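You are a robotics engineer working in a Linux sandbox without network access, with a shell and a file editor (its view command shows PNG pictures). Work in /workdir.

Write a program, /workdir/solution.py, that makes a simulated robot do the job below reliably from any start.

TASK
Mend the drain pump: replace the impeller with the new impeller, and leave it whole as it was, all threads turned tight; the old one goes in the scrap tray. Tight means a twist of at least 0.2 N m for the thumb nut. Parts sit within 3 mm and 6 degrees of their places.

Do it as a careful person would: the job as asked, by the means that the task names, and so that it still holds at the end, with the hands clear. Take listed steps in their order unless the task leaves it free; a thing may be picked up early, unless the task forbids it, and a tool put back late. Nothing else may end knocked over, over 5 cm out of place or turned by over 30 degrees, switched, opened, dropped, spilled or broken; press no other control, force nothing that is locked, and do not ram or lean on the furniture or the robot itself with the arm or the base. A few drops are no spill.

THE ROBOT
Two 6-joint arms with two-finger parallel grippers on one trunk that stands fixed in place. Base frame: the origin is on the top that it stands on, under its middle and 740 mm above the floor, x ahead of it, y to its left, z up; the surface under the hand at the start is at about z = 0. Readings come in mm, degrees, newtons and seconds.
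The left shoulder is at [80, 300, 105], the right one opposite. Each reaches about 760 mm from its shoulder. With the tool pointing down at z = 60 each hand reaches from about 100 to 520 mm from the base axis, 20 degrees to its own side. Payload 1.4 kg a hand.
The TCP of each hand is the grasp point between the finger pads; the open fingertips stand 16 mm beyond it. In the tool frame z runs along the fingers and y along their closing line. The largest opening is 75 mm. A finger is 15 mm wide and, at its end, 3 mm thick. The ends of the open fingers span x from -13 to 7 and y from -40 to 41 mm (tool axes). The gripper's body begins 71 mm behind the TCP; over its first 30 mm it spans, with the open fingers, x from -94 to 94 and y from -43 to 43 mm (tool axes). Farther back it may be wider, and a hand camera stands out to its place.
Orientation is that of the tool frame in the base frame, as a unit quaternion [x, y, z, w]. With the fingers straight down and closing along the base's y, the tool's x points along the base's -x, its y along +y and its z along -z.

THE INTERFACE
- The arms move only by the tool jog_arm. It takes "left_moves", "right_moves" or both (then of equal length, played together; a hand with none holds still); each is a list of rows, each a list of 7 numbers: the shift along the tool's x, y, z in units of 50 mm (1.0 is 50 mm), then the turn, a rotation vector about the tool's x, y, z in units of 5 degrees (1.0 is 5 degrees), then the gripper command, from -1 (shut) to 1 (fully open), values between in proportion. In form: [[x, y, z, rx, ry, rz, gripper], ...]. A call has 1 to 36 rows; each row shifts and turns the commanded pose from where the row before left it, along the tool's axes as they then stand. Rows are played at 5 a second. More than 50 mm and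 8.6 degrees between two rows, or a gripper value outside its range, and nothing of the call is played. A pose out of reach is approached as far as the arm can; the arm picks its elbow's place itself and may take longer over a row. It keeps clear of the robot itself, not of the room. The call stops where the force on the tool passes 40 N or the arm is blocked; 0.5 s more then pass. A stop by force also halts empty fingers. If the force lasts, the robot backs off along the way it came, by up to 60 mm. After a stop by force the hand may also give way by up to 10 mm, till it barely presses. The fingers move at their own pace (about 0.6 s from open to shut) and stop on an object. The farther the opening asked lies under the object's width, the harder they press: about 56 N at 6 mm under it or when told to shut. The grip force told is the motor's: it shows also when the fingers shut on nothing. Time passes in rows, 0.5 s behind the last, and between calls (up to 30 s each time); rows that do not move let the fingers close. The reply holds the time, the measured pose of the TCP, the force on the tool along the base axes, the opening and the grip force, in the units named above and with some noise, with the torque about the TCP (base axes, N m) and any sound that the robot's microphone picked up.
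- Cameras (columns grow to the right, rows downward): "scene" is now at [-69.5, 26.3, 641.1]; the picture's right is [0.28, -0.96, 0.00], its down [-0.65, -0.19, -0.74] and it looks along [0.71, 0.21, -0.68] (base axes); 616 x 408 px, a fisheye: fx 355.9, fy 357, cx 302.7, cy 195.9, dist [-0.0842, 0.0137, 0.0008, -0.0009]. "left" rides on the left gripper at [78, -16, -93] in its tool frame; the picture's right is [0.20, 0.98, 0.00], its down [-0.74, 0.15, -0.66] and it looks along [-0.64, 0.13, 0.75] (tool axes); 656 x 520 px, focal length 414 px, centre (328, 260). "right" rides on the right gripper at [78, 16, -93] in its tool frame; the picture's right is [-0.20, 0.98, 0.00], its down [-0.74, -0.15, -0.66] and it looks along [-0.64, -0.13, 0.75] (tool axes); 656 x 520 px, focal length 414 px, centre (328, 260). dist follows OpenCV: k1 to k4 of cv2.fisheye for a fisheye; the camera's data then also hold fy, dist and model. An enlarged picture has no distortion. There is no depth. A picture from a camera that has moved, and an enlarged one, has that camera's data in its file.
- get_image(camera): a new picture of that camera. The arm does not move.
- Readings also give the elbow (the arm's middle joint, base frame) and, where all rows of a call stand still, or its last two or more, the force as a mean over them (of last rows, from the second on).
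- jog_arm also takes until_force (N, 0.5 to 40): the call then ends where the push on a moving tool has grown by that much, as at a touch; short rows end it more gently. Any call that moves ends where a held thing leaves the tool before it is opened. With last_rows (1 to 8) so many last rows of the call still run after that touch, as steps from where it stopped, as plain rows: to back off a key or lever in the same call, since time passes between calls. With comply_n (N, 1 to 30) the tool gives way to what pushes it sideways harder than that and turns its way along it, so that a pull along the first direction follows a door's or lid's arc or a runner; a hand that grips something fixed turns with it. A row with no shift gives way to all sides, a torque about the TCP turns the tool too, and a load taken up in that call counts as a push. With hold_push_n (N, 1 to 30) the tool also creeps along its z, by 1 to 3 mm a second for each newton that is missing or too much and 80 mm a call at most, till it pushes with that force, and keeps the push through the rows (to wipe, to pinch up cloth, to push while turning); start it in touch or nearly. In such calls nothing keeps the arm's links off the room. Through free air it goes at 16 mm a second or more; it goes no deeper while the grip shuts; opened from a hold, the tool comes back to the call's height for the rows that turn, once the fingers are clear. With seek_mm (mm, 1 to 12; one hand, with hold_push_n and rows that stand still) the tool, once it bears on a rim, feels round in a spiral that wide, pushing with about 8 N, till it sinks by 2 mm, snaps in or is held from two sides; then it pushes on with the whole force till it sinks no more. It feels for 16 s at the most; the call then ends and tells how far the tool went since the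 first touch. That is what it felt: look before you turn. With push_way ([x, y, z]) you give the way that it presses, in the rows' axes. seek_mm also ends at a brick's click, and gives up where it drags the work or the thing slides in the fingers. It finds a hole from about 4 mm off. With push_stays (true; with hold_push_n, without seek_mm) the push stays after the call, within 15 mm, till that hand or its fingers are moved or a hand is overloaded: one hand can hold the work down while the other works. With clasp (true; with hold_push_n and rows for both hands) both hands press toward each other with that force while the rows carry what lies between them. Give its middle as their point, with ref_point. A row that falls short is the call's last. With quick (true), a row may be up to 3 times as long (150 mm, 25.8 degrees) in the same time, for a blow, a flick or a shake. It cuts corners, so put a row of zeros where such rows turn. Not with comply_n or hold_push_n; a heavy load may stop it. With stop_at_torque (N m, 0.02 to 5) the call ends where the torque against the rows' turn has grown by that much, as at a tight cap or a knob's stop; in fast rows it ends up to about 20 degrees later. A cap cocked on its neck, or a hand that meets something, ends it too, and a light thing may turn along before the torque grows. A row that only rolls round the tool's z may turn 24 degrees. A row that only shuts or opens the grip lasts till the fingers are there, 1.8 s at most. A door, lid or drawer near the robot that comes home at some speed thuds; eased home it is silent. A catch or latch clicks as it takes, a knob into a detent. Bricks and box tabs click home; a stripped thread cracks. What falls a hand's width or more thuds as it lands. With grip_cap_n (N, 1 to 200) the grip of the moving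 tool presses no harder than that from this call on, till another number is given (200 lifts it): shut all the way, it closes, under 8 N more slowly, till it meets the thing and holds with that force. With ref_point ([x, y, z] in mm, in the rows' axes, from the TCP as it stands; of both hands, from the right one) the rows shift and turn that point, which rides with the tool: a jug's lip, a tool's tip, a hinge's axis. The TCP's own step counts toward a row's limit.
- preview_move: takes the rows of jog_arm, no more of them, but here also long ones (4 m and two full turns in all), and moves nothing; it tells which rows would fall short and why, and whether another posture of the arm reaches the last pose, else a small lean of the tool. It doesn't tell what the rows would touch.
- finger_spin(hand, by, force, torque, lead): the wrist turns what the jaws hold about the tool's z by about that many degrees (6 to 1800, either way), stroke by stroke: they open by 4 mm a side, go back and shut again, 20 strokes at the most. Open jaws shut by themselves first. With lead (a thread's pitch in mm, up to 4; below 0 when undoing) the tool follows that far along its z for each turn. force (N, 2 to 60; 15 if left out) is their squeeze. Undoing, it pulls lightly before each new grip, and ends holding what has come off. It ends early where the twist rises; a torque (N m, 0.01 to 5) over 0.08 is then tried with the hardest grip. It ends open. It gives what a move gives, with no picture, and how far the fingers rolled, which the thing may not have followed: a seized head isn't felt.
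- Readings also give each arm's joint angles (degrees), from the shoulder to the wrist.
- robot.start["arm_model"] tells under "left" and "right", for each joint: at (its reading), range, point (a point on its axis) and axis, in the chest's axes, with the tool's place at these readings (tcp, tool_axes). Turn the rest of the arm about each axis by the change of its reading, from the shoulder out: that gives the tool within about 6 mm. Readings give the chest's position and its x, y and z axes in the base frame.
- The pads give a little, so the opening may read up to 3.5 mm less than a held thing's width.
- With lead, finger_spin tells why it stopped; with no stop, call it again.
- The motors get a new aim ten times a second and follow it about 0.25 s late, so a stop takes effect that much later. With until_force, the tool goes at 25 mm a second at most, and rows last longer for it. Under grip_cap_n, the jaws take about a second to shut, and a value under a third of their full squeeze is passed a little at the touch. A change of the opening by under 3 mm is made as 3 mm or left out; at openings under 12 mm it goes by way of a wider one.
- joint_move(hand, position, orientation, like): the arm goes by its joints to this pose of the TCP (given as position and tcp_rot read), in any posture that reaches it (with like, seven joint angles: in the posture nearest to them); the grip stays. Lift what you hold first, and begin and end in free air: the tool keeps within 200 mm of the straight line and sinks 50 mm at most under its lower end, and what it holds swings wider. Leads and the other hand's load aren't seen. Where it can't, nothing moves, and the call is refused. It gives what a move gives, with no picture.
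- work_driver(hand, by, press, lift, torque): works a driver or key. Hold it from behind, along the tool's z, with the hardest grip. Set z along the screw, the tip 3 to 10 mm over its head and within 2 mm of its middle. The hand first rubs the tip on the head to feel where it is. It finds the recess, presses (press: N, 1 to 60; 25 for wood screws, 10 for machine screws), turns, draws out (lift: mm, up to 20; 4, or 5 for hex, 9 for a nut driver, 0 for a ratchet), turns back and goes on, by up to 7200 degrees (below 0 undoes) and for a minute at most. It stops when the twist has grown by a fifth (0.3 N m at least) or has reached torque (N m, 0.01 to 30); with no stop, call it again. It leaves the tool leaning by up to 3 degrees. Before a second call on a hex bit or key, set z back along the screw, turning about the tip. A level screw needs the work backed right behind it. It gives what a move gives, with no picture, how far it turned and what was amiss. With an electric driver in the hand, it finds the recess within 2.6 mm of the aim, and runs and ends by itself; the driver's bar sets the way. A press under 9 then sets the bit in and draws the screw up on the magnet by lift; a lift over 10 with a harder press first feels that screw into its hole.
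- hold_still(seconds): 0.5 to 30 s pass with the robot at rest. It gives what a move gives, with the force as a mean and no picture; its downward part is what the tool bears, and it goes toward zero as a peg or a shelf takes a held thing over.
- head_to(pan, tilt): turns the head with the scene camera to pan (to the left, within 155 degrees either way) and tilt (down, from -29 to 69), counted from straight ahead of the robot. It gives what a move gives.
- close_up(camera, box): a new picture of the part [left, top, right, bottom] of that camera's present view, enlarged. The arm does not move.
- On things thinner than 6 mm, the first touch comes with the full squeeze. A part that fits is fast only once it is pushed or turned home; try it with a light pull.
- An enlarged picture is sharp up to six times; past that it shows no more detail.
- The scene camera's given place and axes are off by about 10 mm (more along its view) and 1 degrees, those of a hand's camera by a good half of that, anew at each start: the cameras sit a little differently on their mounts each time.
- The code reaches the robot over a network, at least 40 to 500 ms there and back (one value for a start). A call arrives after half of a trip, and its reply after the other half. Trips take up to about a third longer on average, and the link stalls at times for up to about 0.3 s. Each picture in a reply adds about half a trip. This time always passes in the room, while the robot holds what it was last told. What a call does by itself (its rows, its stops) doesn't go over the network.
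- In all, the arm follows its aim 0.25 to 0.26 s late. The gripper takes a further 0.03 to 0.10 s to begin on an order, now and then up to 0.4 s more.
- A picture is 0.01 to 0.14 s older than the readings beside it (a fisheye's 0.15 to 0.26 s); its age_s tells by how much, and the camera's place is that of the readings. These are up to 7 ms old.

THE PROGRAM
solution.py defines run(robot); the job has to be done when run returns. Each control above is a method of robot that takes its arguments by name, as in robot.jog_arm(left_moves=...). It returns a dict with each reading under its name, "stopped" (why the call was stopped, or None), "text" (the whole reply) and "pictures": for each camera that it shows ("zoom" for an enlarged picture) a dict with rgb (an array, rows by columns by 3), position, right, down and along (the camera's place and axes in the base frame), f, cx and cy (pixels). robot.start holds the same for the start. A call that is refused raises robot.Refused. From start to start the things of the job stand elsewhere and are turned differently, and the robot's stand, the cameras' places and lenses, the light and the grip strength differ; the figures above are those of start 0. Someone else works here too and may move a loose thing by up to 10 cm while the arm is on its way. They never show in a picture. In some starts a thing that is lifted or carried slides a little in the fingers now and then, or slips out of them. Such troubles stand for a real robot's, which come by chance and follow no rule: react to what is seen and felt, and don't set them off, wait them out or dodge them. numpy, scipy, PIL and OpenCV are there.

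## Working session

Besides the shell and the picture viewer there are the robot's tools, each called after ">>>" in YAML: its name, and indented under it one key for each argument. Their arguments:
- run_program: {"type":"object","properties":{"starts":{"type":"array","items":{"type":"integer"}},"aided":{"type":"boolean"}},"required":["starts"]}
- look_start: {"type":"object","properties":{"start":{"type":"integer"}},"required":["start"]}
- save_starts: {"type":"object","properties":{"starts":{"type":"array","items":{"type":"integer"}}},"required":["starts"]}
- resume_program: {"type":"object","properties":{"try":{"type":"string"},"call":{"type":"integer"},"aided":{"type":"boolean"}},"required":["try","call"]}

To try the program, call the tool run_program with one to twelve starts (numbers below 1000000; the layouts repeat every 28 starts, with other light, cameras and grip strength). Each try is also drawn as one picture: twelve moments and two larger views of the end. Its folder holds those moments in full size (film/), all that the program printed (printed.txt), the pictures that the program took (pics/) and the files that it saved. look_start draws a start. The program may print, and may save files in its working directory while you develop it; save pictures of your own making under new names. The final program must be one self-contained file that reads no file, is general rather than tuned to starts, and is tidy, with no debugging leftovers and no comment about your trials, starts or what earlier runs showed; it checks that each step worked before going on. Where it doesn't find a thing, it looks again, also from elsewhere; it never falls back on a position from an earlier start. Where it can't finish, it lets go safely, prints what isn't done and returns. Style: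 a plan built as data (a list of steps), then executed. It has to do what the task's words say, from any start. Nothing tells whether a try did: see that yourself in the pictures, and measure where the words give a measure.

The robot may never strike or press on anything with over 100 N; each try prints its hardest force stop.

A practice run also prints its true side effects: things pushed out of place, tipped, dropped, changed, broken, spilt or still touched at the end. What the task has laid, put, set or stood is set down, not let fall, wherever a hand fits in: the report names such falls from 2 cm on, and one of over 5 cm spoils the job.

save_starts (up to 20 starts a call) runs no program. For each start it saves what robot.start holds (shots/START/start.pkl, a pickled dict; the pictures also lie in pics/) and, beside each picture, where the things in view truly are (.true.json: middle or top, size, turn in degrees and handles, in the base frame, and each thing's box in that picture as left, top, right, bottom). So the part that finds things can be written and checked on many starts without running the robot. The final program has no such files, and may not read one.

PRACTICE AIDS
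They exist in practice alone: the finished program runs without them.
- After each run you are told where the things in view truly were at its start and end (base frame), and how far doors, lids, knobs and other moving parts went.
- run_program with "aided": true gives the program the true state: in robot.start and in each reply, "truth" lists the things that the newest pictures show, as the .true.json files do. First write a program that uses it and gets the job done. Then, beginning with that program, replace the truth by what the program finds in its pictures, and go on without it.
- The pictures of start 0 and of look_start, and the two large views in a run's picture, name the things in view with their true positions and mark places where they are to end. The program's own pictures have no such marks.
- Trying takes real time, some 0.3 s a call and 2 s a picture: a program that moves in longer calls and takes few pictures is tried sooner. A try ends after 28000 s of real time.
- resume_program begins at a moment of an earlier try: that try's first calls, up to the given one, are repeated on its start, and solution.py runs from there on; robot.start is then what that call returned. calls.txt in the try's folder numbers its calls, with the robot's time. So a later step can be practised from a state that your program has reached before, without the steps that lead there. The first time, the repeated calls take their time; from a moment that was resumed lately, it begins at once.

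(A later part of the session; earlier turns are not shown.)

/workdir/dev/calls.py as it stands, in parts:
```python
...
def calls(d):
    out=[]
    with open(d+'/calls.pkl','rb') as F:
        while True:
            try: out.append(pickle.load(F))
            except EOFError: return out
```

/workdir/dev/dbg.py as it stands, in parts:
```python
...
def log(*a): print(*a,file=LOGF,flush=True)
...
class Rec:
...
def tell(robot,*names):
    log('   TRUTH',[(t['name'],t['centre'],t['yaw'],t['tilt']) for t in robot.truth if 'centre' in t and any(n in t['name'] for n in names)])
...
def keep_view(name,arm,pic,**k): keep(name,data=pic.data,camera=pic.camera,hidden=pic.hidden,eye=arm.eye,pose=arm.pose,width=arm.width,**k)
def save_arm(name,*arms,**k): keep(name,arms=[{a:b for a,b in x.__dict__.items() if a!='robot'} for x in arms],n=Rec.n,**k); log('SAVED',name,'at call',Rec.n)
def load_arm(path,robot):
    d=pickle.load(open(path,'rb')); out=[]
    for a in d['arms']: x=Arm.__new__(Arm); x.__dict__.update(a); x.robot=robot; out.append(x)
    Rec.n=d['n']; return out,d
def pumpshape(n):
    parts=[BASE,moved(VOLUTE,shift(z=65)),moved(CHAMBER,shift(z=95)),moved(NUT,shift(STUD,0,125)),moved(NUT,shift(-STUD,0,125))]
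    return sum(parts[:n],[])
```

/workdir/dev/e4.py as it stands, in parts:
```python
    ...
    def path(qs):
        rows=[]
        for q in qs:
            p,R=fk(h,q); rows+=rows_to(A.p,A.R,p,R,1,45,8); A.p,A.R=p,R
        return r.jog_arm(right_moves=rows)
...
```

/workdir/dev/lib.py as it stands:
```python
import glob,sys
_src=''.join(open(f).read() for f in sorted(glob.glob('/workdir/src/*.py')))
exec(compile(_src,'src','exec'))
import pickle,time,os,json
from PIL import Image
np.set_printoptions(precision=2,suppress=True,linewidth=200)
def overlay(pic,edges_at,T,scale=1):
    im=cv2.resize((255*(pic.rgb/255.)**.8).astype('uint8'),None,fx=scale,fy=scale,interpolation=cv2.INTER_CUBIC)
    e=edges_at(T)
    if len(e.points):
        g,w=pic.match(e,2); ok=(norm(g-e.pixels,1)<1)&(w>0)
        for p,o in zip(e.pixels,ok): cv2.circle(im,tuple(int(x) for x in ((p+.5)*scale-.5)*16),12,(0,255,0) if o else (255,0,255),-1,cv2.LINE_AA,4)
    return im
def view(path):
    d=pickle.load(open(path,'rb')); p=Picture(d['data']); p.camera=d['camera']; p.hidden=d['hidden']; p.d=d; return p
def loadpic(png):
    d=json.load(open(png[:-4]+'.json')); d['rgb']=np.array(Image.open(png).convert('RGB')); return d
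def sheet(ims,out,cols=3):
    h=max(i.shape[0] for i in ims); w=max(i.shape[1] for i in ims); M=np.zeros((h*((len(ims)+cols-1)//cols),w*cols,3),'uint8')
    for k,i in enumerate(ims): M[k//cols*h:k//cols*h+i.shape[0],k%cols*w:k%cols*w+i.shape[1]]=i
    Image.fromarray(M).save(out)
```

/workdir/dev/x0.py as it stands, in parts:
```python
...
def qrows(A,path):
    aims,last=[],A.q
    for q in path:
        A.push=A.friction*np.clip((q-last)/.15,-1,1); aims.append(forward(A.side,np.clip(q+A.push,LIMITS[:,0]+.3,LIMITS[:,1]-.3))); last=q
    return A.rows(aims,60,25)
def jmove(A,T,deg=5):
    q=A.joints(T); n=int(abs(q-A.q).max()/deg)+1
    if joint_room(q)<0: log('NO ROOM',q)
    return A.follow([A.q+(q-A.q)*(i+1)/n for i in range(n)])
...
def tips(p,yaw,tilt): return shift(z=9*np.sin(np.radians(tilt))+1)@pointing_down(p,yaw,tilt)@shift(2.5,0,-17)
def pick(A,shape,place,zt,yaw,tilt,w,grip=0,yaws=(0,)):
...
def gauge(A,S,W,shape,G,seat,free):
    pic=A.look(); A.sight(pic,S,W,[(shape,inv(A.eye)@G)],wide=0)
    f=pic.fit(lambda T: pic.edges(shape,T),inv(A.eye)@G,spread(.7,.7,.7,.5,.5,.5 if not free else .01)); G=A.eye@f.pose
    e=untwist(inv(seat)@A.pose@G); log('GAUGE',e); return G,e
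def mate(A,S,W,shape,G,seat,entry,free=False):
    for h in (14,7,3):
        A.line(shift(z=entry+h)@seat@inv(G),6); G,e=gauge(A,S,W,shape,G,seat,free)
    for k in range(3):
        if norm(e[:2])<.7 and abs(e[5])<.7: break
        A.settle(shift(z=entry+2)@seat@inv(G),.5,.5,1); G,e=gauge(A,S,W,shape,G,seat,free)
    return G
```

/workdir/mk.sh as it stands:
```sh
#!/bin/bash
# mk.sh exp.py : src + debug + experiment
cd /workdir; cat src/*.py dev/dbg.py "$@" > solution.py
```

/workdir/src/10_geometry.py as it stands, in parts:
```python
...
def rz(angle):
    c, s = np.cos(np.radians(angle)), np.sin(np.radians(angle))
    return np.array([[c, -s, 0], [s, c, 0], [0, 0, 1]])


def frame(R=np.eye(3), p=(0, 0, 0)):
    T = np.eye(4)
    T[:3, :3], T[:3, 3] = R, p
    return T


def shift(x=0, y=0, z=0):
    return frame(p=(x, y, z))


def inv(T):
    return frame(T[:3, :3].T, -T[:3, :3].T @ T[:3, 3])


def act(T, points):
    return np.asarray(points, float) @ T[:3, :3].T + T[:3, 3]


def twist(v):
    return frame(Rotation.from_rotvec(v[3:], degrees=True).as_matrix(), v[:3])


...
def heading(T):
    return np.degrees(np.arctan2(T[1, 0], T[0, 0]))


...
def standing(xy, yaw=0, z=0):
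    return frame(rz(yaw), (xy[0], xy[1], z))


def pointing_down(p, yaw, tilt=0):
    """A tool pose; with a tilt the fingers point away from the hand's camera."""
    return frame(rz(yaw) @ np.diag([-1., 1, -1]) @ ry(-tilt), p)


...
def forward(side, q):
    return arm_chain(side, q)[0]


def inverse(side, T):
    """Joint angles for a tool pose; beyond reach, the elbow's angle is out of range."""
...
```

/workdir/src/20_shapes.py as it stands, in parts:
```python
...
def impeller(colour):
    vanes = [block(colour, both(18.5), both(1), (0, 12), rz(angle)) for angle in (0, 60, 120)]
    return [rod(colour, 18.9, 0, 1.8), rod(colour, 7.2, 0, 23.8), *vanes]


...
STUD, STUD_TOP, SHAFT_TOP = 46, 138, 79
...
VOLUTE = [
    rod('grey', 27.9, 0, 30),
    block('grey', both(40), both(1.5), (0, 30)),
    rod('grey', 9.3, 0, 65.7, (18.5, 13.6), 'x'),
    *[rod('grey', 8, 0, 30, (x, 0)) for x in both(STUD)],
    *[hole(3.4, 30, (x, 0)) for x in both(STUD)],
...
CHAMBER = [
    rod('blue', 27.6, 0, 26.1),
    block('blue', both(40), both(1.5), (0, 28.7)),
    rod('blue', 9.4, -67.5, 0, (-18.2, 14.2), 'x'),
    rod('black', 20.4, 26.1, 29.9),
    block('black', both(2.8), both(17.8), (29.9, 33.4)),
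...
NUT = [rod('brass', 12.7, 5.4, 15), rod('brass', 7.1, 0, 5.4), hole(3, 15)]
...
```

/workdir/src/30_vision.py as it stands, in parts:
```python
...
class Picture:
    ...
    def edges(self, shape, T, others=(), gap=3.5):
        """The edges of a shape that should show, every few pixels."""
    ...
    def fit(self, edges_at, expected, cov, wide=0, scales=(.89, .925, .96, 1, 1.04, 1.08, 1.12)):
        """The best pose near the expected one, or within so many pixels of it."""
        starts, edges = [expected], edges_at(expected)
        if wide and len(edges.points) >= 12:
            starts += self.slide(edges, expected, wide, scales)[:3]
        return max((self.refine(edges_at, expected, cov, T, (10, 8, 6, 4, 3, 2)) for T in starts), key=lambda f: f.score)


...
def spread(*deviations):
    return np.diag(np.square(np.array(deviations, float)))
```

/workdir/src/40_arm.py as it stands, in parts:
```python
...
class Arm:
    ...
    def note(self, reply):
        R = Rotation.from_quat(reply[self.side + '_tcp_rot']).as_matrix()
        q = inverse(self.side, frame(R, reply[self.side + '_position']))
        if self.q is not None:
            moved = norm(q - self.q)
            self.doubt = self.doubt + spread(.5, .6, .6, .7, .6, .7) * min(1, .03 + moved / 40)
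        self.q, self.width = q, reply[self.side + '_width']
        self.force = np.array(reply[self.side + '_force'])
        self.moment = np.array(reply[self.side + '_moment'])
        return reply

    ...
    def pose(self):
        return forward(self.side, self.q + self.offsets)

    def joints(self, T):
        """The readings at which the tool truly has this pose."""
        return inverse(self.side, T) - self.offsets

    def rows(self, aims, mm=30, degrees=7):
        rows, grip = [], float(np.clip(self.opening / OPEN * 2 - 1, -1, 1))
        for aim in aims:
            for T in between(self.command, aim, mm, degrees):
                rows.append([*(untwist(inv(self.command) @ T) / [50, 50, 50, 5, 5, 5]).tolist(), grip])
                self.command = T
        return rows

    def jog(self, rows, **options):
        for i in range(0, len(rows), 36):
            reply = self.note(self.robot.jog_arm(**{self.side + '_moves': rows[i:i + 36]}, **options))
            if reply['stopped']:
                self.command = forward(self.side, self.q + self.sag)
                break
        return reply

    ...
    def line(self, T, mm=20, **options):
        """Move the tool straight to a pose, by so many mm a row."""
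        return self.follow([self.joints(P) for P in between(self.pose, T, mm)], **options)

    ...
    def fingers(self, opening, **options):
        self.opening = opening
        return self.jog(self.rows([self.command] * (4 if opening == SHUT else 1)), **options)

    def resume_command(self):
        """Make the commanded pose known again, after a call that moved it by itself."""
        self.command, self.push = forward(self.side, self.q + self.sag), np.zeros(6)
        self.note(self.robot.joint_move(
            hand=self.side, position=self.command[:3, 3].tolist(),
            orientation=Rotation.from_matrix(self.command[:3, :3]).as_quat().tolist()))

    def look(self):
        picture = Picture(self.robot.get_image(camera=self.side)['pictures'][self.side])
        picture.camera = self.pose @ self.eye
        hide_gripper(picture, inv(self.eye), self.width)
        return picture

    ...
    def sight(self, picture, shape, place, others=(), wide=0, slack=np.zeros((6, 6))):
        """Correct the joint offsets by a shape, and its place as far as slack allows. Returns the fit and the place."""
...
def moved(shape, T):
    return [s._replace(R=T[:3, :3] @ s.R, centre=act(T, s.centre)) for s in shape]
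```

```bash
cd /workdir
grep -h 'out of reach' runs/016_start0/log.txt | cut -c90-600 | head -3
cat > dev/fric.py <<'EOF'
exec(open('/workdir/dev/lib.py').read()); sys.path.insert(0,'/workdir/dev'); from calls import calls
import matplotlib
EOF
python -c "import matplotlib" ; cat > dev/fric.py <<'EOF'
exec(open('/workdir/dev/lib.py').read()); sys.path.insert(0,'/workdir/dev'); from calls import calls
D=[]; cmd={}; Q={}
for run,lo in (('011',0),('012',0),('013',0),('014',0),('015',0),('016',0)):
    for n,name,k,e in calls(f'/workdir/runs/{run}_start0'):
        if name=='joint_move': side=k['hand']; cmd[side]=frame(Rotation.from_quat(k['orientation']).as_matrix(),k['position']); path=None
        elif name=='jog_arm':
            side='left' if 'left_moves' in k else 'right'; path=[]
            if side in cmd:
                path.append(inverse(side,cmd[side]))
                for r in k[side+'_moves']: cmd[side]=cmd[side]@twist(np.array(r[:6])*[50,50,50,5,5,5]); path.append(inverse(side,cmd[side]))
            if e['stopped'] or 'out of reach' in e['text'] or 'hold_push_n' in k: cmd.pop(side,None)
        else: continue
        q=inverse(side,frame(Rotation.from_quat(e[side+'_tcp_rot']).as_matrix(),e[side+'_position']))
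        if side in cmd and path and side in Q and not(150<n<181 or 281<n<293):
            D.append((n,side,path[-1]-q,q-Q[side],path[-1]-path[-2],e[side+'_width'],e[side+'_grip_force']))
        Q[side]=q
for n,side,err,dq,dl,w,g in D:
    print(n,side[0],'G' if g>5 else ' ',' | '.join(f'{a:5.2f} {b:6.1f} {c:5.1f}' for a,b,c in zip(err,dq,dl)))
EOF
python dev/fric.py | head -90
```

```text
0.1  left hand out of reach, approached as far as the arm can: row 1 (row 1: joint 6 at its end (1 is at the shoulder); short by 5.0 mm and 2.0 degrees)
141 l    0.72    7.9   1.2 | -0.34  -10.5  -1.5 | -0.92  -20.5  -3.0 |  0.91   17.3   2.5 | -0.36   -6.1  -0.8 |  0.05  -31.7  -4.5
142 l    0.27   19.1   3.8 |  0.31   24.8   4.9 | -0.25  -23.5  -4.7 | -0.86   -1.1  -0.3 | -0.09   -0.1  -0.0 | -0.37   -0.9  -0.2
144 l    0.36    5.5   0.4 |  0.51   10.1   0.8 | -0.49   -9.6  -0.7 |  0.54   12.6   1.1 |  0.48   -3.3   0.3 | -0.22  -65.1  -5.5
146 l   -0.14   -0.2  -0.1 | -0.79   -0.6  -0.3 |  0.66    6.3   2.1 | -0.86   -5.1  -1.7 | -0.49   -0.7  -0.2 | -0.03   -0.0  -0.0
148 l   -0.28   -0.1  -0.2 | -0.80   -0.4  -0.4 | -0.15    0.2  -0.6 | -0.56   -0.9  -0.6 | -0.21    0.2   0.5 | -0.14    0.2   0.1
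149 l   -0.14    0.1   0.2 | -0.06    0.0   0.8 | -0.40   -0.0  -0.3 |  0.47    0.4   1.5 | -0.34   -0.3  -0.4 | -0.11   -0.3  -0.3
150 l G -0.00   -4.9   0.1 | -0.33    0.1  -0.1 |  0.32   -0.2   0.1 |  0.02    1.5   1.4 | -0.98   20.9  -0.7 |  0.96  184.9   8.0
193 l    0.60   13.5   1.4 |  0.01   -9.2  -0.9 | -0.68  -19.8  -2.0 |  0.47   25.1   2.5 | -0.44   -8.8  -0.9 | -0.12  -45.6  -4.5
194 l    0.17   18.6   4.6 |  0.56   16.8   4.2 | -1.12  -16.0  -4.2 |  1.00    1.1   0.4 | -0.47   -2.5  -0.6 | -0.41  -11.4  -2.8
196 l    0.11    1.9   0.5 |  0.24    1.8   0.6 |  0.62    4.5   1.5 | -0.48   -6.9  -2.2 |  0.36    1.1   0.3 |  0.22    2.1   0.6
198 l   -0.10   -0.2  -0.0 | -0.42   -0.2   0.1 |  0.87    9.2   1.8 | -0.84   -8.8  -1.8 |  0.07   -0.0   0.0 | -0.22    0.0  -0.0
200 l   -0.09   -0.3  -0.3 | -0.54   -0.1  -0.2 |  0.65    0.4   0.2 | -0.00   -0.0   0.8 |  0.39   -0.1   0.2 |  0.11   -0.4  -0.1
202 l G -0.11    0.0   0.0 | -0.58    0.0   0.0 |  0.50    0.2   0.0 |  0.04   -0.0   0.0 |  0.18    0.2   0.0 |  0.13   -0.0   0.0
204 l G -0.13    0.1   0.0 |  0.01   -0.0   0.1 | -0.81   -3.4  -1.0 |  1.01    3.5   1.0 |  0.12   -0.1   0.0 |  0.03   -0.0   0.0
206 l G -0.10   -0.1  -0.0 | -0.03    0.4   0.1 | -0.28   -4.6  -1.2 |  0.42    4.5   1.1 |  0.18    0.0   0.0 |  0.18   -0.1   0.0
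208 l G -0.01   -0.0  -0.0 |  0.08    0.4   0.1 | -0.59   -4.1  -1.1 |  0.64    3.7   0.9 |  0.15   -0.0   0.0 |  0.29   -0.0   0.0
210 l G -0.44  -16.8  -4.2 | -0.50  -15.3  -2.5 |  0.13   12.3   1.6 |  0.68    6.1   1.8 |  0.24   -3.7  -0.6 | -0.59  -16.5  -4.2
211 l G -0.16  -43.3  -4.8 |  0.46    9.9   1.1 | -0.15    3.9   0.4 | -0.41   -3.6  -0.4 | -0.38   -2.5  -0.3 | -0.23  -44.3  -4.9
212 l G  0.17    0.2   0.1 |  0.73    1.6   0.7 | -0.28   12.0   3.8 | -0.44  -13.7  -4.5 |  0.31    0.1   0.1 |  0.31    0.0   0.1
214 l G -0.64   -0.4  -0.3 |  0.72    2.2   1.3 | -0.33    4.5   1.8 | -0.28   -6.3  -3.0 | -0.56   -0.9  -0.4 | -0.80   -0.4  -0.4
221 l    0.84   30.4   4.4 | -0.99  -14.2  -2.1 |  0.25  -13.7  -1.9 | -0.07   20.6   2.8 |  0.43    2.4   0.3 |  0.68   31.5   4.5
222 l    0.38   28.1   4.7 |  0.05   17.5   2.9 | -0.25  -14.2  -2.3 | -0.72   -9.5  -1.6 |  0.24    4.5   0.7 |  0.61   28.0   4.7
226 l    0.34    1.3   0.2 |  0.17    0.5   0.3 |  0.94   13.1   2.0 | -0.76  -14.3  -2.4 | -0.14   -0.7  -0.1 |  0.58    1.3   0.2
228 l   -0.16    0.2   0.0 |  0.56    0.4   0.2 |  0.80    8.3   1.4 | -0.90   -8.9  -1.5 | -0.44    0.2  -0.0 | -0.09    0.2   0.0
230 l    0.13    0.0   0.3 |  0.41    0.5   0.3 |  0.56    0.3   0.0 | -0.56   -0.6  -0.2 | -0.23   -0.1   0.1 |  0.20   -0.0   0.2
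231 l    0.09   -0.0  -0.1 | -0.60    0.1  -0.9 |  0.21   -0.2  -0.6 |  0.28    0.5   1.3 |  0.04   -0.0   0.2 |  0.19    0.1   0.1
233 l G -0.00    0.1   0.0 | -0.25   -0.3   0.0 |  0.47   -0.3   0.0 | -0.08    0.4   0.0 |  0.11   -0.1   0.0 |  0.23   -0.0   0.0
235 l G  0.12   -0.1   0.0 | -0.67   -0.0  -0.0 | -0.87   -5.1  -1.0 |  0.84    5.9   1.0 |  0.15   -0.1   0.0 |  0.09   -0.1   0.0
237 l G  0.14    0.0   0.0 | -0.48   -0.0   0.0 | -0.72   -6.4  -1.0 |  0.58    6.4   0.9 |  0.11    0.1   0.0 |  0.12    0.0   0.0
239 l G  0.22   -0.1   0.0 |  0.11    0.4   0.1 | -0.51   -7.2  -1.1 |  0.41    6.4   0.9 |  0.14   -0.1   0.0 |  0.25   -0.1   0.0
241 l G -0.33  -16.8  -4.2 | -0.92  -14.8  -2.5 |  0.85   11.6   1.6 |  0.07    6.6   1.7 | -0.35   -3.1  -0.7 | -0.28  -16.9  -4.2
242 l G -0.44  -65.0  -4.7 |  0.92   19.6   1.4 | -0.93   -6.6  -0.5 |  0.53    2.9   0.2 | -0.66    0.3  -0.0 | -0.81  -65.4  -4.0
243 l G -0.40    0.2  -0.0 |  0.19    2.2   0.7 |  0.97   10.8   3.8 | -0.76  -13.4  -4.5 | -0.76   -0.4  -0.2 | -0.74   -0.1   0.0
245 l G -0.35   -0.4  -0.2 |  0.30    1.6   0.8 |  0.89    4.6   2.4 | -0.93   -6.1  -3.2 | -0.53   -0.3  -0.2 | -0.41   -0.3   0.0
252 l   -0.55   53.7   4.8 | -0.12  -26.3  -2.4 |  0.03   -1.1  -0.1 |  0.46   12.7   1.1 | -0.39   -0.9  -0.1 | -0.77   54.6   4.9
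253 l    0.37   26.7   4.5 |  0.26   18.2   3.0 | -0.83  -14.0  -2.4 | -0.21   -9.5  -1.5 |  0.45    4.3   0.7 |  0.51   26.6   4.5
257 l    0.24    1.7   0.4 |  0.06    0.7   0.3 |  1.32   10.5   2.6 | -0.88  -11.8  -3.0 |  0.68    0.5   0.2 |  0.26    1.9   0.4
260 l    0.28    0.8   0.1 |  0.07   -0.3   0.3 | -0.87   -6.2  -1.1 |  0.85    4.4   1.1 |  0.74   10.9   1.4 |  0.44   44.3   5.5
263 l    0.30    0.5   0.1 |  0.42    2.0   0.4 | -0.65   -3.0  -0.6 |  0.83    6.6   1.3 |  0.38   10.8   1.1 |  0.48   45.1   5.8
266 l    0.14    0.1   0.0 | -0.58   -0.1   0.3 |  0.64   10.5   3.3 | -0.52   -9.8  -3.2 | -0.02   -0.0  -0.0 | -0.35   -0.1  -0.1
269 l    0.09   -0.1  -0.0 |  0.87    1.0   0.9 | -1.15  -14.7  -5.6 |  1.05   13.5   4.7 |  0.09   -0.1  -0.0 |  0.21   -0.2  -0.0
270 l    0.09  -53.9  -4.9 | -0.77  -36.7  -3.4 |  0.64   26.6   2.4 |  0.72    4.1   0.4 | -0.23  -12.2  -1.1 |  0.04  -53.1  -4.8
274 r   -0.04    6.3   1.6 | -0.71  -38.4  -7.4 |  0.36   35.6   4.8 |  0.47   -7.7   1.7 | -0.66   -1.6  -0.4 | -0.77  -13.8  -2.4
276 r    0.09   48.6   4.8 |  0.08    8.9   0.9 | -0.37  -16.4  -1.6 | -0.31   -3.3  -0.3 |  0.63    3.9   0.4 |  0.08   18.1   1.8
278 r    0.32    6.1   1.2 |  1.29   22.4   4.7 | -1.59  -21.4  -4.5 |  0.26   -0.1   0.0 |  0.45    1.7   0.3 |  0.65    7.3   1.5
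280 r   -0.02    0.3   0.0 | -0.27   -0.7   0.3 | -0.01   16.3   2.3 | -0.04  -15.4  -2.4 |  0.09   -0.0   0.0 |  0.05    0.8   0.1
293 r G  0.03    0.3   0.1 | -0.50    0.2  -0.0 |  0.08   -2.1  -0.8 | -0.09    2.0   0.6 |  0.17    0.2   0.1 | -0.27    0.1  -0.0
294 r G -0.09   -0.2  -0.1 | -0.61   -0.1  -0.1 | -0.26   -0.8  -0.4 |  0.24    0.8   0.2 |  0.04   -0.2  -0.0 | -0.23   -0.2  -0.1
297 r G -0.03    0.0   0.0 |  0.82    1.9   1.0 | -1.38  -16.0  -4.9 |  1.04   14.3   3.9 | -0.01    0.0   0.0 |  0.07   -0.1  -0.0
298 r G -0.49  -47.1  -4.7 | -0.50  -40.3  -4.0 |  0.94   40.8   4.1 | -0.47   -1.1  -0.1 |  0.05    0.7   0.1 |  0.23    3.1   0.3
299 r G -0.87    0.7  -0.0 | -0.36   -1.7  -0.3 |  0.59   24.2   4.9 | -0.67  -22.3  -4.5 | -0.27    0.0  -0.0 | -0.70    0.4  -0.0
301 r G -0.41    0.4  -0.0 |  0.36    1.5   0.9 |  0.39    6.1   3.0 | -0.49   -7.7  -3.8 | -0.04    0.0   0.0 | -0.28    0.3  -0.0
308 r    0.36   38.7   4.8 |  0.50   18.5   2.3 | -0.63  -32.2  -4.1 |  0.46   12.7   1.6 | -0.18   -3.9  -0.4 | -0.29  -10.6  -1.3
309 r    0.52    6.9   0.9 |  0.71   22.9   4.3 | -0.53  -23.2  -5.1 |  0.43    0.3   0.8 |  0.88    2.4   0.4 |  0.53    6.7   0.9
313 r   -0.02    0.6   0.1 | -0.83   -0.5   0.1 |  0.48   13.4   4.0 | -0.29  -12.7  -4.0 |  0.24    0.8   0.2 | -0.06    0.1   0.0
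316 r    0.04    1.4   0.2 |  0.58    1.3   0.4 | -0.43    0.1  -0.3 |  0.38    3.1   0.9 |  0.30    9.3   1.3 |  0.12   30.7   5.2
319 r   -0.30   -4.4  -0.3 |  0.62   -1.4   0.5 | -0.57   -1.3  -1.0 |  0.52    0.1   1.5 | -0.75  -23.8  -1.9 | -0.61  -70.7  -5.9
322 r   -0.14    0.1  -0.0 |  1.17    1.2   1.0 | -1.61  -13.0  -5.3 |  0.97   11.9   4.3 | -0.12    0.1   0.0 | -0.12    0.1  -0.0
323 r   -0.34   -9.8  -1.2 | -0.55  -35.0  -4.4 |  0.47   36.1   4.5 |  0.67    1.6   0.2 |  0.66    6.7   0.9 |  0.49   18.5   2.3
324 r    0.15   17.3   4.3 | -0.45   -5.2  -1.3 |  0.44   17.0   4.2 | -0.57   -7.0  -1.7 |  0.60    3.9   1.0 |  0.40   16.7   4.2
327 r   -0.03    2.1   0.2 | -0.09    0.7   0.1 |  0.31    8.8   1.1 | -0.26   -8.2  -1.0 | -0.55   -6.3  -0.8 | -0.71  -37.3  -4.7
330 r    0.22   -2.8  -0.3 |  0.03    0.7   0.1 |  0.55    4.0   0.5 | -0.43   -6.1  -0.7 |  0.71    6.2   0.8 |  0.64   37.1   4.7
333 r   -0.06    0.1   0.0 | -1.18   -0.3  -0.4 | -0.31   -6.3  -3.2 |  0.85    7.1   3.6 |  0.10   -0.1   0.0 |  0.09   -0.1   0.0
334 r   -0.25    1.1   0.9 | -1.10    0.0   0.1 |  0.85    1.9   3.0 | -0.14   -2.4  -3.4 |  0.22    0.6   0.7 | -0.22    1.0   0.6
336 r   -0.04   -1.5  -0.4 |  0.34    0.8   0.4 |  0.14    6.9   2.1 | -0.03   -7.7  -2.4 | -0.33   -0.3  -0.1 | -0.21   -0.3  -0.1
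338 r   -0.37    0.8   0.1 |  0.09    1.7   0.5 |  0.41    2.3   0.7 | -0.32   -3.4  -1.1 | -0.04    0.2   0.0 | -0.16    0.5   0.1
340 r G -0.44    0.1   0.0 |  0.22   -0.1   0.0 |  0.26    0.1   0.0 | -0.10   -0.2   0.0 | -0.36    0.3   0.0 | -0.21    0.0   0.0
341 r G  0.06   -0.1  -0.0 | -0.76   -2.0  -0.4 | -0.81   -7.4  -2.0 |  0.76   10.1   2.5 |  0.10   -0.1   0.0 |  0.15   -0.2  -0.0
343 r G -0.19    0.2   0.0 |  0.19    1.0   0.9 | -0.68  -23.1  -5.2 |  0.73   22.5   4.3 |  0.01   -0.0   0.0 | -0.04    0.0   0.0
344 r G -0.22   -2.9  -0.3 |  0.40   28.5   3.2 | -0.25  -26.3  -2.9 | -0.19   -0.0  -0.0 |  0.59    6.4   0.7 |  0.29   43.8   4.9
345 r G -0.41   -3.9  -0.8 |  0.14   19.2   5.2 |  0.08  -21.2  -6.4 |  0.11    1.9   1.1 | -0.60   -0.2  -0.1 | -0.60   -4.0  -0.9
347 r G -0.17    0.2   0.0 | -1.37   -1.2  -0.7 |  1.03    6.6   2.3 | -1.00   -5.3  -1.8 | -0.41    0.0  -0.1 | -0.92   -0.6  -0.4
349 r G -0.20    0.0  -0.0 | -1.05   -0.6  -0.3 |  0.61    2.3   1.9 | -0.71   -2.1  -1.9 | -0.55   -0.3  -0.4 | -0.49   -0.2   0.2
351 r G -0.21    0.0  -0.0 | -0.96   -0.3  -0.2 |  0.51    1.2   1.1 | -0.62   -1.1  -1.0 | -0.14    0.2   0.6 | -0.44   -0.1  -0.1
368 r   -0.19  -61.2  -4.7 |  0.20  -57.8  -4.4 |  0.22   34.8   2.7 |  0.25   17.0   1.3 | -0.70   -6.4  -0.5 | -0.16  -46.9  -3.6
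369 l   -0.35  -27.8  -1.2 | -0.39   42.4   1.7 |  0.85  -26.2  -1.0 |  0.40    5.0  -0.0 | -0.64  -12.8  -0.5 | -0.85 -118.2  -4.9
370 l    0.07   -0.1  -0.0 | -0.13    0.3   0.3 |  1.38   16.7   2.5 | -0.40  -16.6  -2.7 | -0.05   -0.1  -0.0 | -0.44   -0.2  -0.1
372 l   -0.25   -1.9  -0.6 |  0.47    0.7   0.4 |  1.13    6.3   2.2 | -0.68   -6.5  -2.2 | -0.43    0.0  -0.0 | -0.57   -0.5  -0.0
374 l    0.10   -0.1   0.0 |  0.22    1.3   0.3 |  1.12    2.1   0.7 | -0.63   -3.2  -0.8 | -0.48   -0.1  -0.1 | -0.30   -0.3   0.0Traceback (most recent call last):
  File "<string>", line 1, in <module>
    import matplotlib
ModuleNotFoundError: No module named 'matplotlib'
```

```bash
cd /workdir && python - <<'EOF'
s=open('src/40_arm.py').read()
s=s.replace('''            if reply['stopped']:
                self.command = forward(self.side, self.q + self.sag)
                break
''','''            if reply['stopped'] or 'out of reach' in reply['text']:
                self.resume_command()
                break
''')
s=s.replace('''        self.note(self.robot.joint_move(
            hand=self.side, position=self.command[:3, 3].tolist(),''','''        self.note(self.robot.joint_move(
            hand=self.side, like=self.angles, position=self.command[:3, 3].tolist(),''')
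s=s.replace('''        self.q, self.width = q, reply[self.side + '_width']
''','''        self.q, self.width, self.angles = q, reply[self.side + '_width'], list(reply[self.side + '_joint angles'])
''')
open('src/40_arm.py','w').write(s)
EOF
python - <<'EOF'
import sys; sys.path.insert(0,'/workdir/dev'); from calls import calls
c=calls('/workdir/runs/015_start0')
for n,name,k,e in c:
    if n==357: print(e.keys()); print(e['text'])
EOF
cat > /workdir/dev/e14.py <<'EOF'
def run(robot):
    r=Rec(robot); (A,B),d=load_arm('/workdir/runs/016_start0/hovervol.pkl',r); W=standing((250,50),-90); I=impeller('white'); G=d['G']
    A.note(r.hold_still(seconds=.5)); A.resume_command()
    S=pumpshape(1)+moved(I,shift(z=64))
    for shape,z0,zt,spot,yaw,n in ((VOLUTE,65,7,(339,443),-90,'vol'),(CHAMBER,95,6,(331,324),-88,'cha')):
        seat=W@shift(z=z0)
        if n=='cha':
            place=standing(spot,yaw); A.opening=75; jmove(A,shift(z=120)@tips(act(place,(0,0,zt)),yaw,15))
            G=pick(A,shape,place,zt,yaw,15,75,45)
            A.line(shift(z=70)@A.pose,25); jmove(A,shift(0,130,160-z0)@seat@inv(G))
        A.line(shift(z=160-z0)@seat@inv(G),25); A.sight(A.look(),S,W,[(shape,inv(A.eye)@G)],wide=40)
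        G=mate(A,S,W,shape,G,seat,140-z0); tell(r,'vol','lint'); save_arm('hover'+n,A,B,G=G,seat=seat)
        o=A.line(shift(z=138-z0-14)@seat@inv(G),2.5,until_force=6); G,e=gauge(A,S,W,shape,G,seat,False); tell(r,'vol','lint')
        if e[2]>138-z0-4: log('STUCK'); return
        o=A.line(shift(z=-8)@seat@inv(G),4,until_force=8); G,e=gauge(A,S,W,shape,G,seat,False); tell(r,'vol','lint','seal')
        A.fingers(75); S=S+moved(shape,shift(z=z0)); pic=A.look(); A.sight(pic,S,W); keep_view(n+'0',A,pic); A.line(shift(z=160-z0-zt)@A.pose,15); pic=A.look(); A.sight(pic,S,W); keep_view(n+'1',A,pic); tell(r,'vol','lint','seal')
        jmove(A,pointing_down((250,220,190),-90,15)); save_arm(n,A,B)
    place=standing((228,206)); A.opening=45; jmove(A,tips((228,206,120),-30,10)); G=pick(A,NUT,place,5,-30,10,45,20)
    seat=standing((250,96),heading(A.pose@G)+70,125)
    A.line(shift(z=130)@A.pose,30); jmove(A,shift(z=40)@seat@inv(G)); A.sight(A.look(),S,W,[(NUT,inv(A.eye)@G)],wide=40)
    G=mate(A,S,W,NUT,G,seat,15,True); tell(r,'nut'); save_arm('hovernut',A,B,G=G,seat=seat)
    o=A.line(shift(z=-3)@seat@inv(G),2,until_force=5); G,e=gauge(A,S,W,NUT,G,seat,True); tell(r,'nut'); save_arm('onnut',A,B,G=G,seat=seat)
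EOF
cd /workdir; ./mk.sh dev/x0.py dev/e14.py
```

```text
dict_keys(['stopped', 'text', 't', 'left_position', 'left_tcp_rot', 'left_force', 'left_mean force', 'left_moment', 'left_width', 'left_grip_force', 'left_joint angles', 'left_elbow', 'right_position', 'right_tcp_rot', 'right_force', 'right_mean force', 'right_moment', 'right_width', 'right_grip_force', 'right_joint angles', 'right_elbow', "right joints allow a turn about the tool's z of", 'chest position', 'chest axes', 'head pan, tilt', 'heard', 'truth'])
t: 590.8
left_position: [205.6, 296.9, 187.7]
left_tcp_rot: [-0.013, 0.99, -0.006, 0.144]
left_force: [0.6, 0.5, 0.1]
left_mean force: [0.23, -0.09, -0.05]
left_moment: [0.0, 0.03, 0.02]
left_width: 49.9
left_grip_force: 0.0
left_joint angles: [0.2, -30.3, 0.0, 111.3, 82.4, 89.6, 1.8]
left_elbow: [-53.1, 300.0, 332.9]
right_position: [245.6, 48.8, 91.8]
right_tcp_rot: [-0.099, 0.989, 0.032, 0.1]
right_force: [1.4, 2.8, 16.9]
right_mean force: [2.31, 3.63, 16.14]
right_moment: [-0.55, 0.12, -0.04]
right_width: 13.7
right_grip_force: 55.7
right_joint angles: [60.3, 24.7, 0.0, 81.0, 64.6, 97.1, 48.2]
right_elbow: [125.0, -187.0, 345.0]
right joints allow a turn about the tool's z of: [70.0, -170.0]
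chest position: [0.1, 0.2, 105.1]
chest axes: [[1.0, 0.0, 0.0001], [0.0, 1.0, 0.0], [-0.0001, 0.0, 1.0]]
head pan, tilt: [16.2, 42.7]
heard: snap
```

>>> resume_program:
  try: "runs/016_start0"
  call: 396
  aided: true

```text
start 0: the program ran to its end; ended at 745 s after 87 calls; force stops 0; side effects: dp nut0 is still touched; picture: runs/017_start0/film.png
truly, at the start (base frame, mm): pump volute middle [250.0, 44.0, 80.0], turned -90.0 degrees; lint chamber middle [250.0, 57.0, 112.0], turned -90.0 degrees; new impeller middle [130.0, -131.0, 12.0], turned -48.0 degrees; thumb nut middle [250.0, 96.0, 132.0], turned -90.0 degrees; thumb nut middle [250.0, 4.0, 132.0], turned -90.0 degrees; scrap top [269.0, -249.0, 4.0], turned -51.0 degrees; scrap tray middle [269.0, -249.0, 11.0], turned -51.0 degrees; pump leaflet middle [521.0, 12.0, 133.0], turned -94.0 degrees
truly, at the end (base frame, mm): seal ring middle [249.0, 50.0, 63.0], turned -90.0 degrees; pump volute middle [250.0, 44.0, 80.0], turned -90.0 degrees; lint chamber middle [250.0, 57.0, 112.0], turned -91.0 degrees; thumb nut middle [250.0, 95.0, 149.0], turned -42.0 degrees; thumb nut middle [289.0, 213.0, 8.0], turned -46.0 degrees; impeller middle [267.0, -243.0, 16.0], turned -139.0 degrees; scrap top [269.0, -249.0, 4.0], turned -51.0 degrees; scrap tray middle [269.0, -249.0, 11.0], turned -51.0 degrees; pump leaflet middle [521.0, 12.0, 133.0], turned -94.0 degrees
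```

```bash
cd /workdir; cat runs/017_start0/log.txt | grep -v get_image | grep -v '  fit' | cut -c1-190 | sed "s/'like.*//"
```

```text
#397 hold_still {'seconds': 0.5}
#398 t644.3 joint_ l n0 [261.1, 57.3, 170.6] F [0.4, -0.8, -0.4] [0.01, -0.02, 0.03] w 55.0 56.3 {
#399 t645.4 jog_ar l n1 [245.3, 52.3, 182.0] F [-4.6, 5.3, -6.9] [-0.02, -0.14, 0.08] w 55.0 55.5 
#401 t647.6 jog_ar l n1 [246.3, 49.5, 178.1] F [2.3, -0.7, 2.0] [0.08, 0.01, 0.03] w 55.0 55.6 
GAUGE [-0.49  0.31 88.22  0.01  0.17  0.14]
#403 t649.6 jog_ar l n2 [245.8, 49.6, 170.0] F [5.6, -5.7, 4.3] [0.16, 0.1, -0.01] w 55.0 55.7 
GAUGE [-1.05 -0.27 79.77 -0.35  0.57  0.06]
#405 t651.2 jog_ar l n1 [245.5, 50.2, 165.2] F [2.1, -3.9, 2.4] [0.08, 0.03, 0.04] w 55.0 56.3 
GAUGE [-1.28 -0.47 75.23 -0.42  0.58  0.  ]
#407 t652.9 jog_ar l n1 [246.4, 48.9, 165.7] F [2.7, -2.6, 1.9] [0.1, 0.03, -0.07] w 55.0 56.3 
GAUGE [ 0.07  0.44 75.59 -0.05  0.22  0.13]
   TRUTH [('pump volute', [250.0, 44.0, 156.0], -90.0, 1), ('lint chamber', [331.0, 330.0, 17.0], -88.0, 0)]
SAVED hovervol at call 408
#409 t655.1 jog_ar l n7 [247.0, 49.6, 158.8] F [0.5, 2.2, -1.5] [0.02, -0.02, 0.0] w 55.0 56.3 {'until_force': 6} stopped in row 4 (left hand): the force on the tool changed by as much as wa
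#410 t656.0 joint_ l n0 [247.0, 49.7, 158.7] F [-0.6, 0.2, 0.3] [0.0, -0.01, 0.01] w 55.0 55.8 {
GAUGE [-0.37  0.23 68.81 -0.2   0.27  0.09]
   TRUTH [('pump volute', [250.0, 44.0, 149.0], -90.0, 1), ('lint chamber', [331.0, 330.0, 17.0], -88.0, 0)]
#412 t658.6 jog_ar l n20 [247.0, 50.1, 144.6] F [1.0, -2.1, 2.3] [0.05, -0.03, 0.0] w 55.0 55.4 {'until_force': 8} stopped in row 5 (left hand): the force on the tool changed by as much as w
#413 t659.6 joint_ l n0 [246.9, 50.0, 144.6] F [0.1, 0.0, -0.1] [0.0, -0.01, 0.01] w 55.0 56.4 {
GAUGE [-0.57 -0.06 54.81 -0.36  0.51 -0.02]
   TRUTH [('seal ring', [250.0, 50.0, 63.0], -89.0, 0), ('pump volute', [250.0, 44.0, 135.0], -90.0, 1), ('lint chamber', [331.0, 330.0, 17.0], -88.0, 0)]
#415 t661.5 jog_ar l n1 [246.8, 49.9, 144.6] F [0.1, 0.1, 0.8] [0.01, -0.02, -0.02] w 75.0 0.1 
#417 t664.2 jog_ar l n6 [251.2, 43.9, 234.7] F [-4.5, 5.4, -7.0] [-0.13, -0.06, -0.02] w 75.0 0.1 
   TRUTH [('seal ring', [250.0, 50.0, 63.0], -90.0, 0), ('pump volute', [250.0, 44.0, 80.0], -90.0, 0), ('lint chamber', [331.0, 330.0, 17.0], -88.0, 0)]
#419 t667.0 jog_ar l n7 [250.3, 215.2, 187.4] F [2.9, -2.6, 5.8] [0.11, 0.11, 0.09] w 75.0 0.2 
SAVED vol at call 419
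#420 t668.9 jog_ar l n6 [334.0, 327.4, 143.4] F [-1.2, -3.0, 0.1] [0.1, 0.16, 0.12] w 75.0 0.0 
#421 t670.7 jog_ar l n5 [334.8, 326.4, 70.1] F [-0.6, 1.5, 2.4] [-0.07, 0.14, -0.03] w 75.0 0.0 
place [329.41 324.9    0.  ] -87.9490239005494
#423 t672.8 jog_ar l n3 [331.7, 330.2, 40.3] F [0.8, -0.2, 2.1] [-0.03, 0.06, -0.02] w 75.0 0.0 
place [329.52 325.85   0.  ] -87.96718888287569
#425 t674.6 jog_ar l n3 [331.4, 332.0, 24.4] F [-0.3, -1.0, 2.0] [0.0, 0.09, 0.01] w 75.0 0.1 
miss [ 0.03  0.42 -1.08 -0.26  0.15  0.12]
#427 t676.3 jog_ar l n1 [331.1, 332.4, 24.0] F [1.6, -0.8, 3.0] [0.02, 0.15, 0.01] w 55.0 56.4 
#428 t677.9 jog_ar l n4 [329.1, 331.7, 59.8] F [0.0, -1.2, -4.1] [0.03, -0.12, -0.03] w 55.0 56.1 
held [ 1.1   0.54  0.34  0.17 -0.35 -0.07] 0.7716302652054129
#430 t680.1 jog_ar l n3 [328.1, 331.2, 127.4] F [-4.2, -1.3, -5.3] [0.02, -0.16, -0.06] w 55.0 56.0 
#431 t682.6 jog_ar l n8 [251.4, 185.0, 180.7] F [0.3, 1.7, -5.5] [-0.13, -0.05, -0.06] w 55.0 56.2 
#432 t684.6 jog_ar l n6 [248.2, 56.0, 182.0] F [-2.8, 4.8, -5.2] [-0.03, 0.04, -0.09] w 55.0 56.2 
#434 t687.5 jog_ar l n2 [246.2, 50.1, 179.7] F [1.9, 0.0, 2.3] [0.06, 0.03, -0.04] w 55.0 56.3 
GAUGE [-1.52 -0.3  58.76 -0.29  0.19  0.13]
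#436 t689.6 jog_ar l n2 [246.9, 50.1, 170.9] F [3.3, -3.3, 2.3] [0.06, 0.03, 0.0] w 55.0 56.1 
GAUGE [-1.34 -0.04 49.93 -0.33  0.44  0.04]
#438 t691.5 jog_ar l n1 [246.5, 49.8, 167.4] F [4.3, -4.5, 3.4] [0.09, 0.1, -0.01] w 55.0 55.9 
GAUGE [-1.13 -0.14 46.27 -0.36  0.49  0.07]
#440 t693.4 jog_ar l n1 [246.1, 48.4, 167.1] F [3.3, -2.7, 2.2] [0.06, 0.07, 0.02] w 55.0 55.6 
GAUGE [ 0.19 -0.35 45.96 -0.2   0.27 -0.24]
   TRUTH [('pump volute', [250.0, 44.0, 80.0], -90.0, 0), ('lint chamber', [250.0, 56.0, 158.0], -90.0, 1)]
SAVED hovercha at call 441
#442 t695.7 jog_ar l n7 [246.9, 49.9, 159.4] F [-0.5, 2.3, -3.4] [-0.01, -0.03, 0.01] w 55.0 56.0 {'until_force': 6} stopped in row 3 (left hand): the force on the tool changed by as much as
#443 t696.7 joint_ l n0 [246.9, 49.9, 159.3] F [1.0, -0.9, 1.2] [0.04, -0.01, 0.02] w 55.0 55.9 {
GAUGE [-0.54 -0.7  38.64 -0.55  0.51 -0.07]
   TRUTH [('pump volute', [250.0, 44.0, 80.0], -90.0, 0), ('lint chamber', [249.0, 57.0, 151.0], -90.0, 1)]
#445 t699.1 jog_ar l n12 [246.5, 49.9, 148.8] F [0.7, 0.2, -0.3] [-0.01, -0.04, 0.01] w 55.0 55.8 {'until_force': 8} stopped in row 4 (left hand): the force on the tool changed by as much as
#446 t700.1 joint_ l n0 [246.5, 49.9, 148.6] F [0.9, 0.6, 0.6] [0.01, -0.02, 0.0] w 55.0 56.1 {
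GAUGE [-0.78 -0.81 27.96 -0.59  0.8  -0.15]
   TRUTH [('seal ring', [250.0, 50.0, 63.0], -90.0, 0), ('pump volute', [250.0, 44.0, 80.0], -90.0, 0), ('lint chamber', [250.0, 57.0, 140.0], -90.0, 1)]
#448 t702.1 jog_ar l n1 [246.4, 49.8, 148.6] F [-0.2, 0.0, -0.9] [-0.01, 0.01, 0.01] w 75.0 0.1 
#450 t704.6 jog_ar l n4 [246.3, 51.1, 207.5] F [-4.4, 4.8, -5.5] [-0.09, -0.08, 0.01] w 75.0 0.1 
   TRUTH [('seal ring', [249.0, 50.0, 63.0], -90.0, 0), ('pump volute', [250.0, 44.0, 80.0], -90.0, 0), ('lint chamber', [250.0, 57.0, 112.0], -91.0, 0)]
#452 t707.4 jog_ar l n6 [253.3, 213.6, 189.4] F [3.9, -4.0, 3.2] [0.04, -0.08, 0.06] w 75.0 0.1 
SAVED cha at call 452
#453 t711.0 jog_ar l n14 [224.2, 200.4, 136.7] F [1.4, 1.1, 0.1] [0.02, 0.12, -0.03] w 45.0 0.0 
#454 t712.7 jog_ar l n5 [224.9, 199.3, 66.9] F [0.7, -0.3, 3.6] [0.01, 0.13, 0.03] w 45.0 0.1 
place [226.41 207.44   0.  ] 0.0062900112435336905
#456 t714.7 jog_ar l n3 [224.2, 201.9, 36.1] F [-0.2, -0.3, 3.0] [0.03, 0.07, -0.02] w 45.0 0.0 
place [226.35 207.61   0.  ] 0.006111100851440214
#458 t716.4 jog_ar l n3 [224.3, 202.0, 21.9] F [0.4, -0.6, 2.1] [0.04, 0.1, 0.02] w 45.0 0.0 
#460 t717.8 jog_ar l n1 [221.8, 203.1, 20.2] F [-1.9, 0.9, -0.6] [0.02, -0.05, -0.04] w 45.0 0.0  left hand out of reach, approached as far as the arm can: row 1 (row 1: the arm would meet t
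#461 t718.7 joint_ l n0 [221.8, 203.0, 20.3] F [0.3, 0.4, 0.1] [0.0, 0.04, -0.04] w 45.0 0.0 {
#462 t719.7 jog_ar l n1 [222.0, 203.3, 20.4] F [-0.8, -0.8, -2.9] [0.01, -0.06, 0.05] w 45.0 0.1 
miss [ 1.77 -0.8   1.43  0.02  0.44  0.09]
#463 t720.9 jog_ar l n1 [222.1, 203.4, 20.4] F [-0.6, -1.3, 1.1] [0.02, -0.08, 0.03] w 24.8 43.9 
#464 t722.6 jog_ar l n5 [220.5, 203.8, 57.7] F [0.0, 0.1, -3.2] [-0.04, -0.08, 0.01] w 24.8 44.1 
held [ 0.45 -1.   -0.42  0.17  0.46  0.  ] 0.7267080745341615
#466 t725.0 jog_ar l n5 [221.3, 204.4, 188.6] F [-2.1, 1.6, -4.8] [-0.07, -0.09, 0.01] w 24.8 43.6 
#467 t729.3 jog_ar l n18 [247.9, 80.7, 186.9] F [-1.5, 4.0, -3.4] [-0.06, 0.02, -0.09] w 24.8 43.9 
#469 t732.1 jog_ar l n2 [245.1, 82.6, 173.7] F [4.5, -3.9, 3.9] [0.1, 0.06, -0.01] w 24.6 44.0 
GAUGE [-0.97 -0.99 26.42  0.02 -0.31  0.01]
#471 t733.9 jog_ar l n1 [246.6, 83.2, 167.0] F [1.3, -4.3, 2.0] [0.08, 0.05, 0.08] w 24.6 43.7 
GAUGE [-1.03 -1.61 19.71  0.06 -0.37 -0.03]
#473 t735.7 jog_ar l n1 [246.7, 85.4, 163.2] F [0.6, -2.3, 0.2] [0.09, -0.02, 0.06] w 24.6 43.2 
GAUGE [ 0.99 -0.95 16.05  0.22 -0.06  0.03]
#475 t737.5 jog_ar l n1 [244.9, 85.7, 162.3] F [0.6, 0.4, 0.0] [-0.02, -0.08, -0.07] w 24.6 44.0 
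GAUGE [ 1.35  0.23 15.53  0.28 -0.25  0.06]
#477 t739.3 jog_ar l n1 [244.7, 85.3, 162.6] F [-2.0, 2.2, -4.8] [0.01, -0.04, 0.02] w 24.6 44.1 
GAUGE [ 1.12  0.42 15.64  0.25 -0.1  -0.01]
#479 t741.3 jog_ar l n1 [244.1, 85.1, 162.8] F [-0.5, 2.7, -2.8] [-0.01, -0.08, -0.04] w 24.6 43.7 
GAUGE [ 0.78  0.61 15.81  0.1  -0.19  0.02]
   TRUTH [('thumb nut', [250.0, 96.0, 150.0], -42.0, 1), ('thumb nut', [289.0, 213.0, 8.0], -46.0, 0)]
SAVED hovernut at call 480
#481 t743.5 jog_ar l n10 [245.5, 85.2, 162.0] F [-0.7, 1.2, 0.2] [-0.03, 0.0, -0.02] w 24.6 43.1 {'until_force': 5} stopped in row 2 (left hand): the force on the tool changed by as much as 
#482 t744.4 joint_ l n0 [245.6, 85.2, 162.0] F [1.0, 0.4, 0.3] [0.0, 0.02, 0.04] w 24.6 44.0 {
GAUGE [ 0.58 -0.07 14.92  0.1  -0.18  0.04]
   TRUTH [('thumb nut', [250.0, 95.0, 149.0], -42.0, 1), ('thumb nut', [289.0, 213.0, 8.0], -46.0, 0)]
SAVED onnut at call 483
```

```bash
cd /workdir && grep -h 'out of reach' runs/017_start0/log.txt | cut -c90-500
cat > dev/e15.py <<'EOF'
def run(robot):
    r=Rec(robot); (A,B),d=load_arm('/workdir/runs/017_start0/onnut.pkl',r); W=standing((250,50),-90); G=d['G']; seat=d['seat']; S=pumpshape(3)
    for z in (9,4,0):
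        A.line(shift(z=z)@seat@inv(G),2); G,e=gauge(A,S,W,NUT,G,seat,True); tell(r,'nut')
    if e[2]>8: log('STUCK'); return
    rise=5.2; P=lambda yaw,dz=0: tips((250,96,128.5+dz),yaw,10)
    def arc(a,b,step=22,dz=0): return qrows(A,[A.joints(P(y,dz)) for y in np.linspace(a,b,int(abs(b-a)/step)+2)[1:]])
    y0=heading(A.pose@frame(rz(180))); log('yaw',y0,heading(A.pose))
    A.opening=38; A.jog(A.rows([A.command]*3)); A.look(); tell(r,'nut'); A.jog(arc(40,50,22,2),quick=True)
    for k in range(14):
        pic=A.look(); N=inv(pic.camera)@W@shift(-STUD,0,125+rise)
        A.sight(pic,S,W,[(NUT,N)]); N=inv(pic.camera)@W@shift(-STUD,0,125+rise)
        f=pic.fit(lambda T: pic.edges(NUT,T),N,spread(.3,.3,2,.3,.3,.01)); rise=(inv(W)@pic.camera@f.pose)[2,3]-125; log('rise',rise); tell(r,'nut'); keep_view(f'n{k}',A,pic); save_arm(f'k{k}',A,B)
        A.opening=23; A.jog(A.rows([A.command]*3)+arc(50,-160,22,-2),quick=True)
        A.opening=38; A.jog(A.rows([A.command]*3)+arc(-160,50,22,0),quick=True)
EOF
./mk.sh dev/x0.py dev/e15.py
```

```text
5.0 0.0  left hand out of reach, approached as far as the arm can: row 1 (row 1: the arm would meet the robot's body; short by 3.0 mm and 0.0 degrees)
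```

>>> resume_program:
  try: "runs/017_start0"
  call: 483
  aided: true

```text
start 0: the program ran to its end; ended at 868 s after 51 calls; force stops 0; side effects: none; picture: runs/018_start0/film.png
truly, at the start (base frame, mm): pump volute middle [250.0, 44.0, 80.0], turned -90.0 degrees; lint chamber middle [250.0, 57.0, 112.0], turned -90.0 degrees; new impeller middle [130.0, -131.0, 12.0], turned -48.0 degrees; thumb nut middle [250.0, 96.0, 132.0], turned -90.0 degrees; thumb nut middle [250.0, 4.0, 132.0], turned -90.0 degrees; scrap top [269.0, -249.0, 4.0], turned -51.0 degrees; scrap tray middle [269.0, -249.0, 11.0], turned -51.0 degrees; pump leaflet middle [521.0, 12.0, 133.0], turned -94.0 degrees
truly, at the end (base frame, mm): seal ring middle [249.0, 50.0, 63.0], turned -90.0 degrees; pump volute middle [250.0, 44.0, 80.0], turned -90.0 degrees; lint chamber middle [250.0, 58.0, 112.0], turned -90.0 degrees; thumb nut middle [250.0, 96.0, 132.0], turned -138.0 degrees; thumb nut middle [289.0, 213.0, 8.0], turned -46.0 degrees; impeller middle [267.0, -243.0, 16.0], turned -139.0 degrees; scrap top [269.0, -249.0, 4.0], turned -51.0 degrees; scrap tray middle [269.0, -249.0, 11.0], turned -51.0 degrees; pump leaflet middle [521.0, 12.0, 133.0], turned -94.0 degrees
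```

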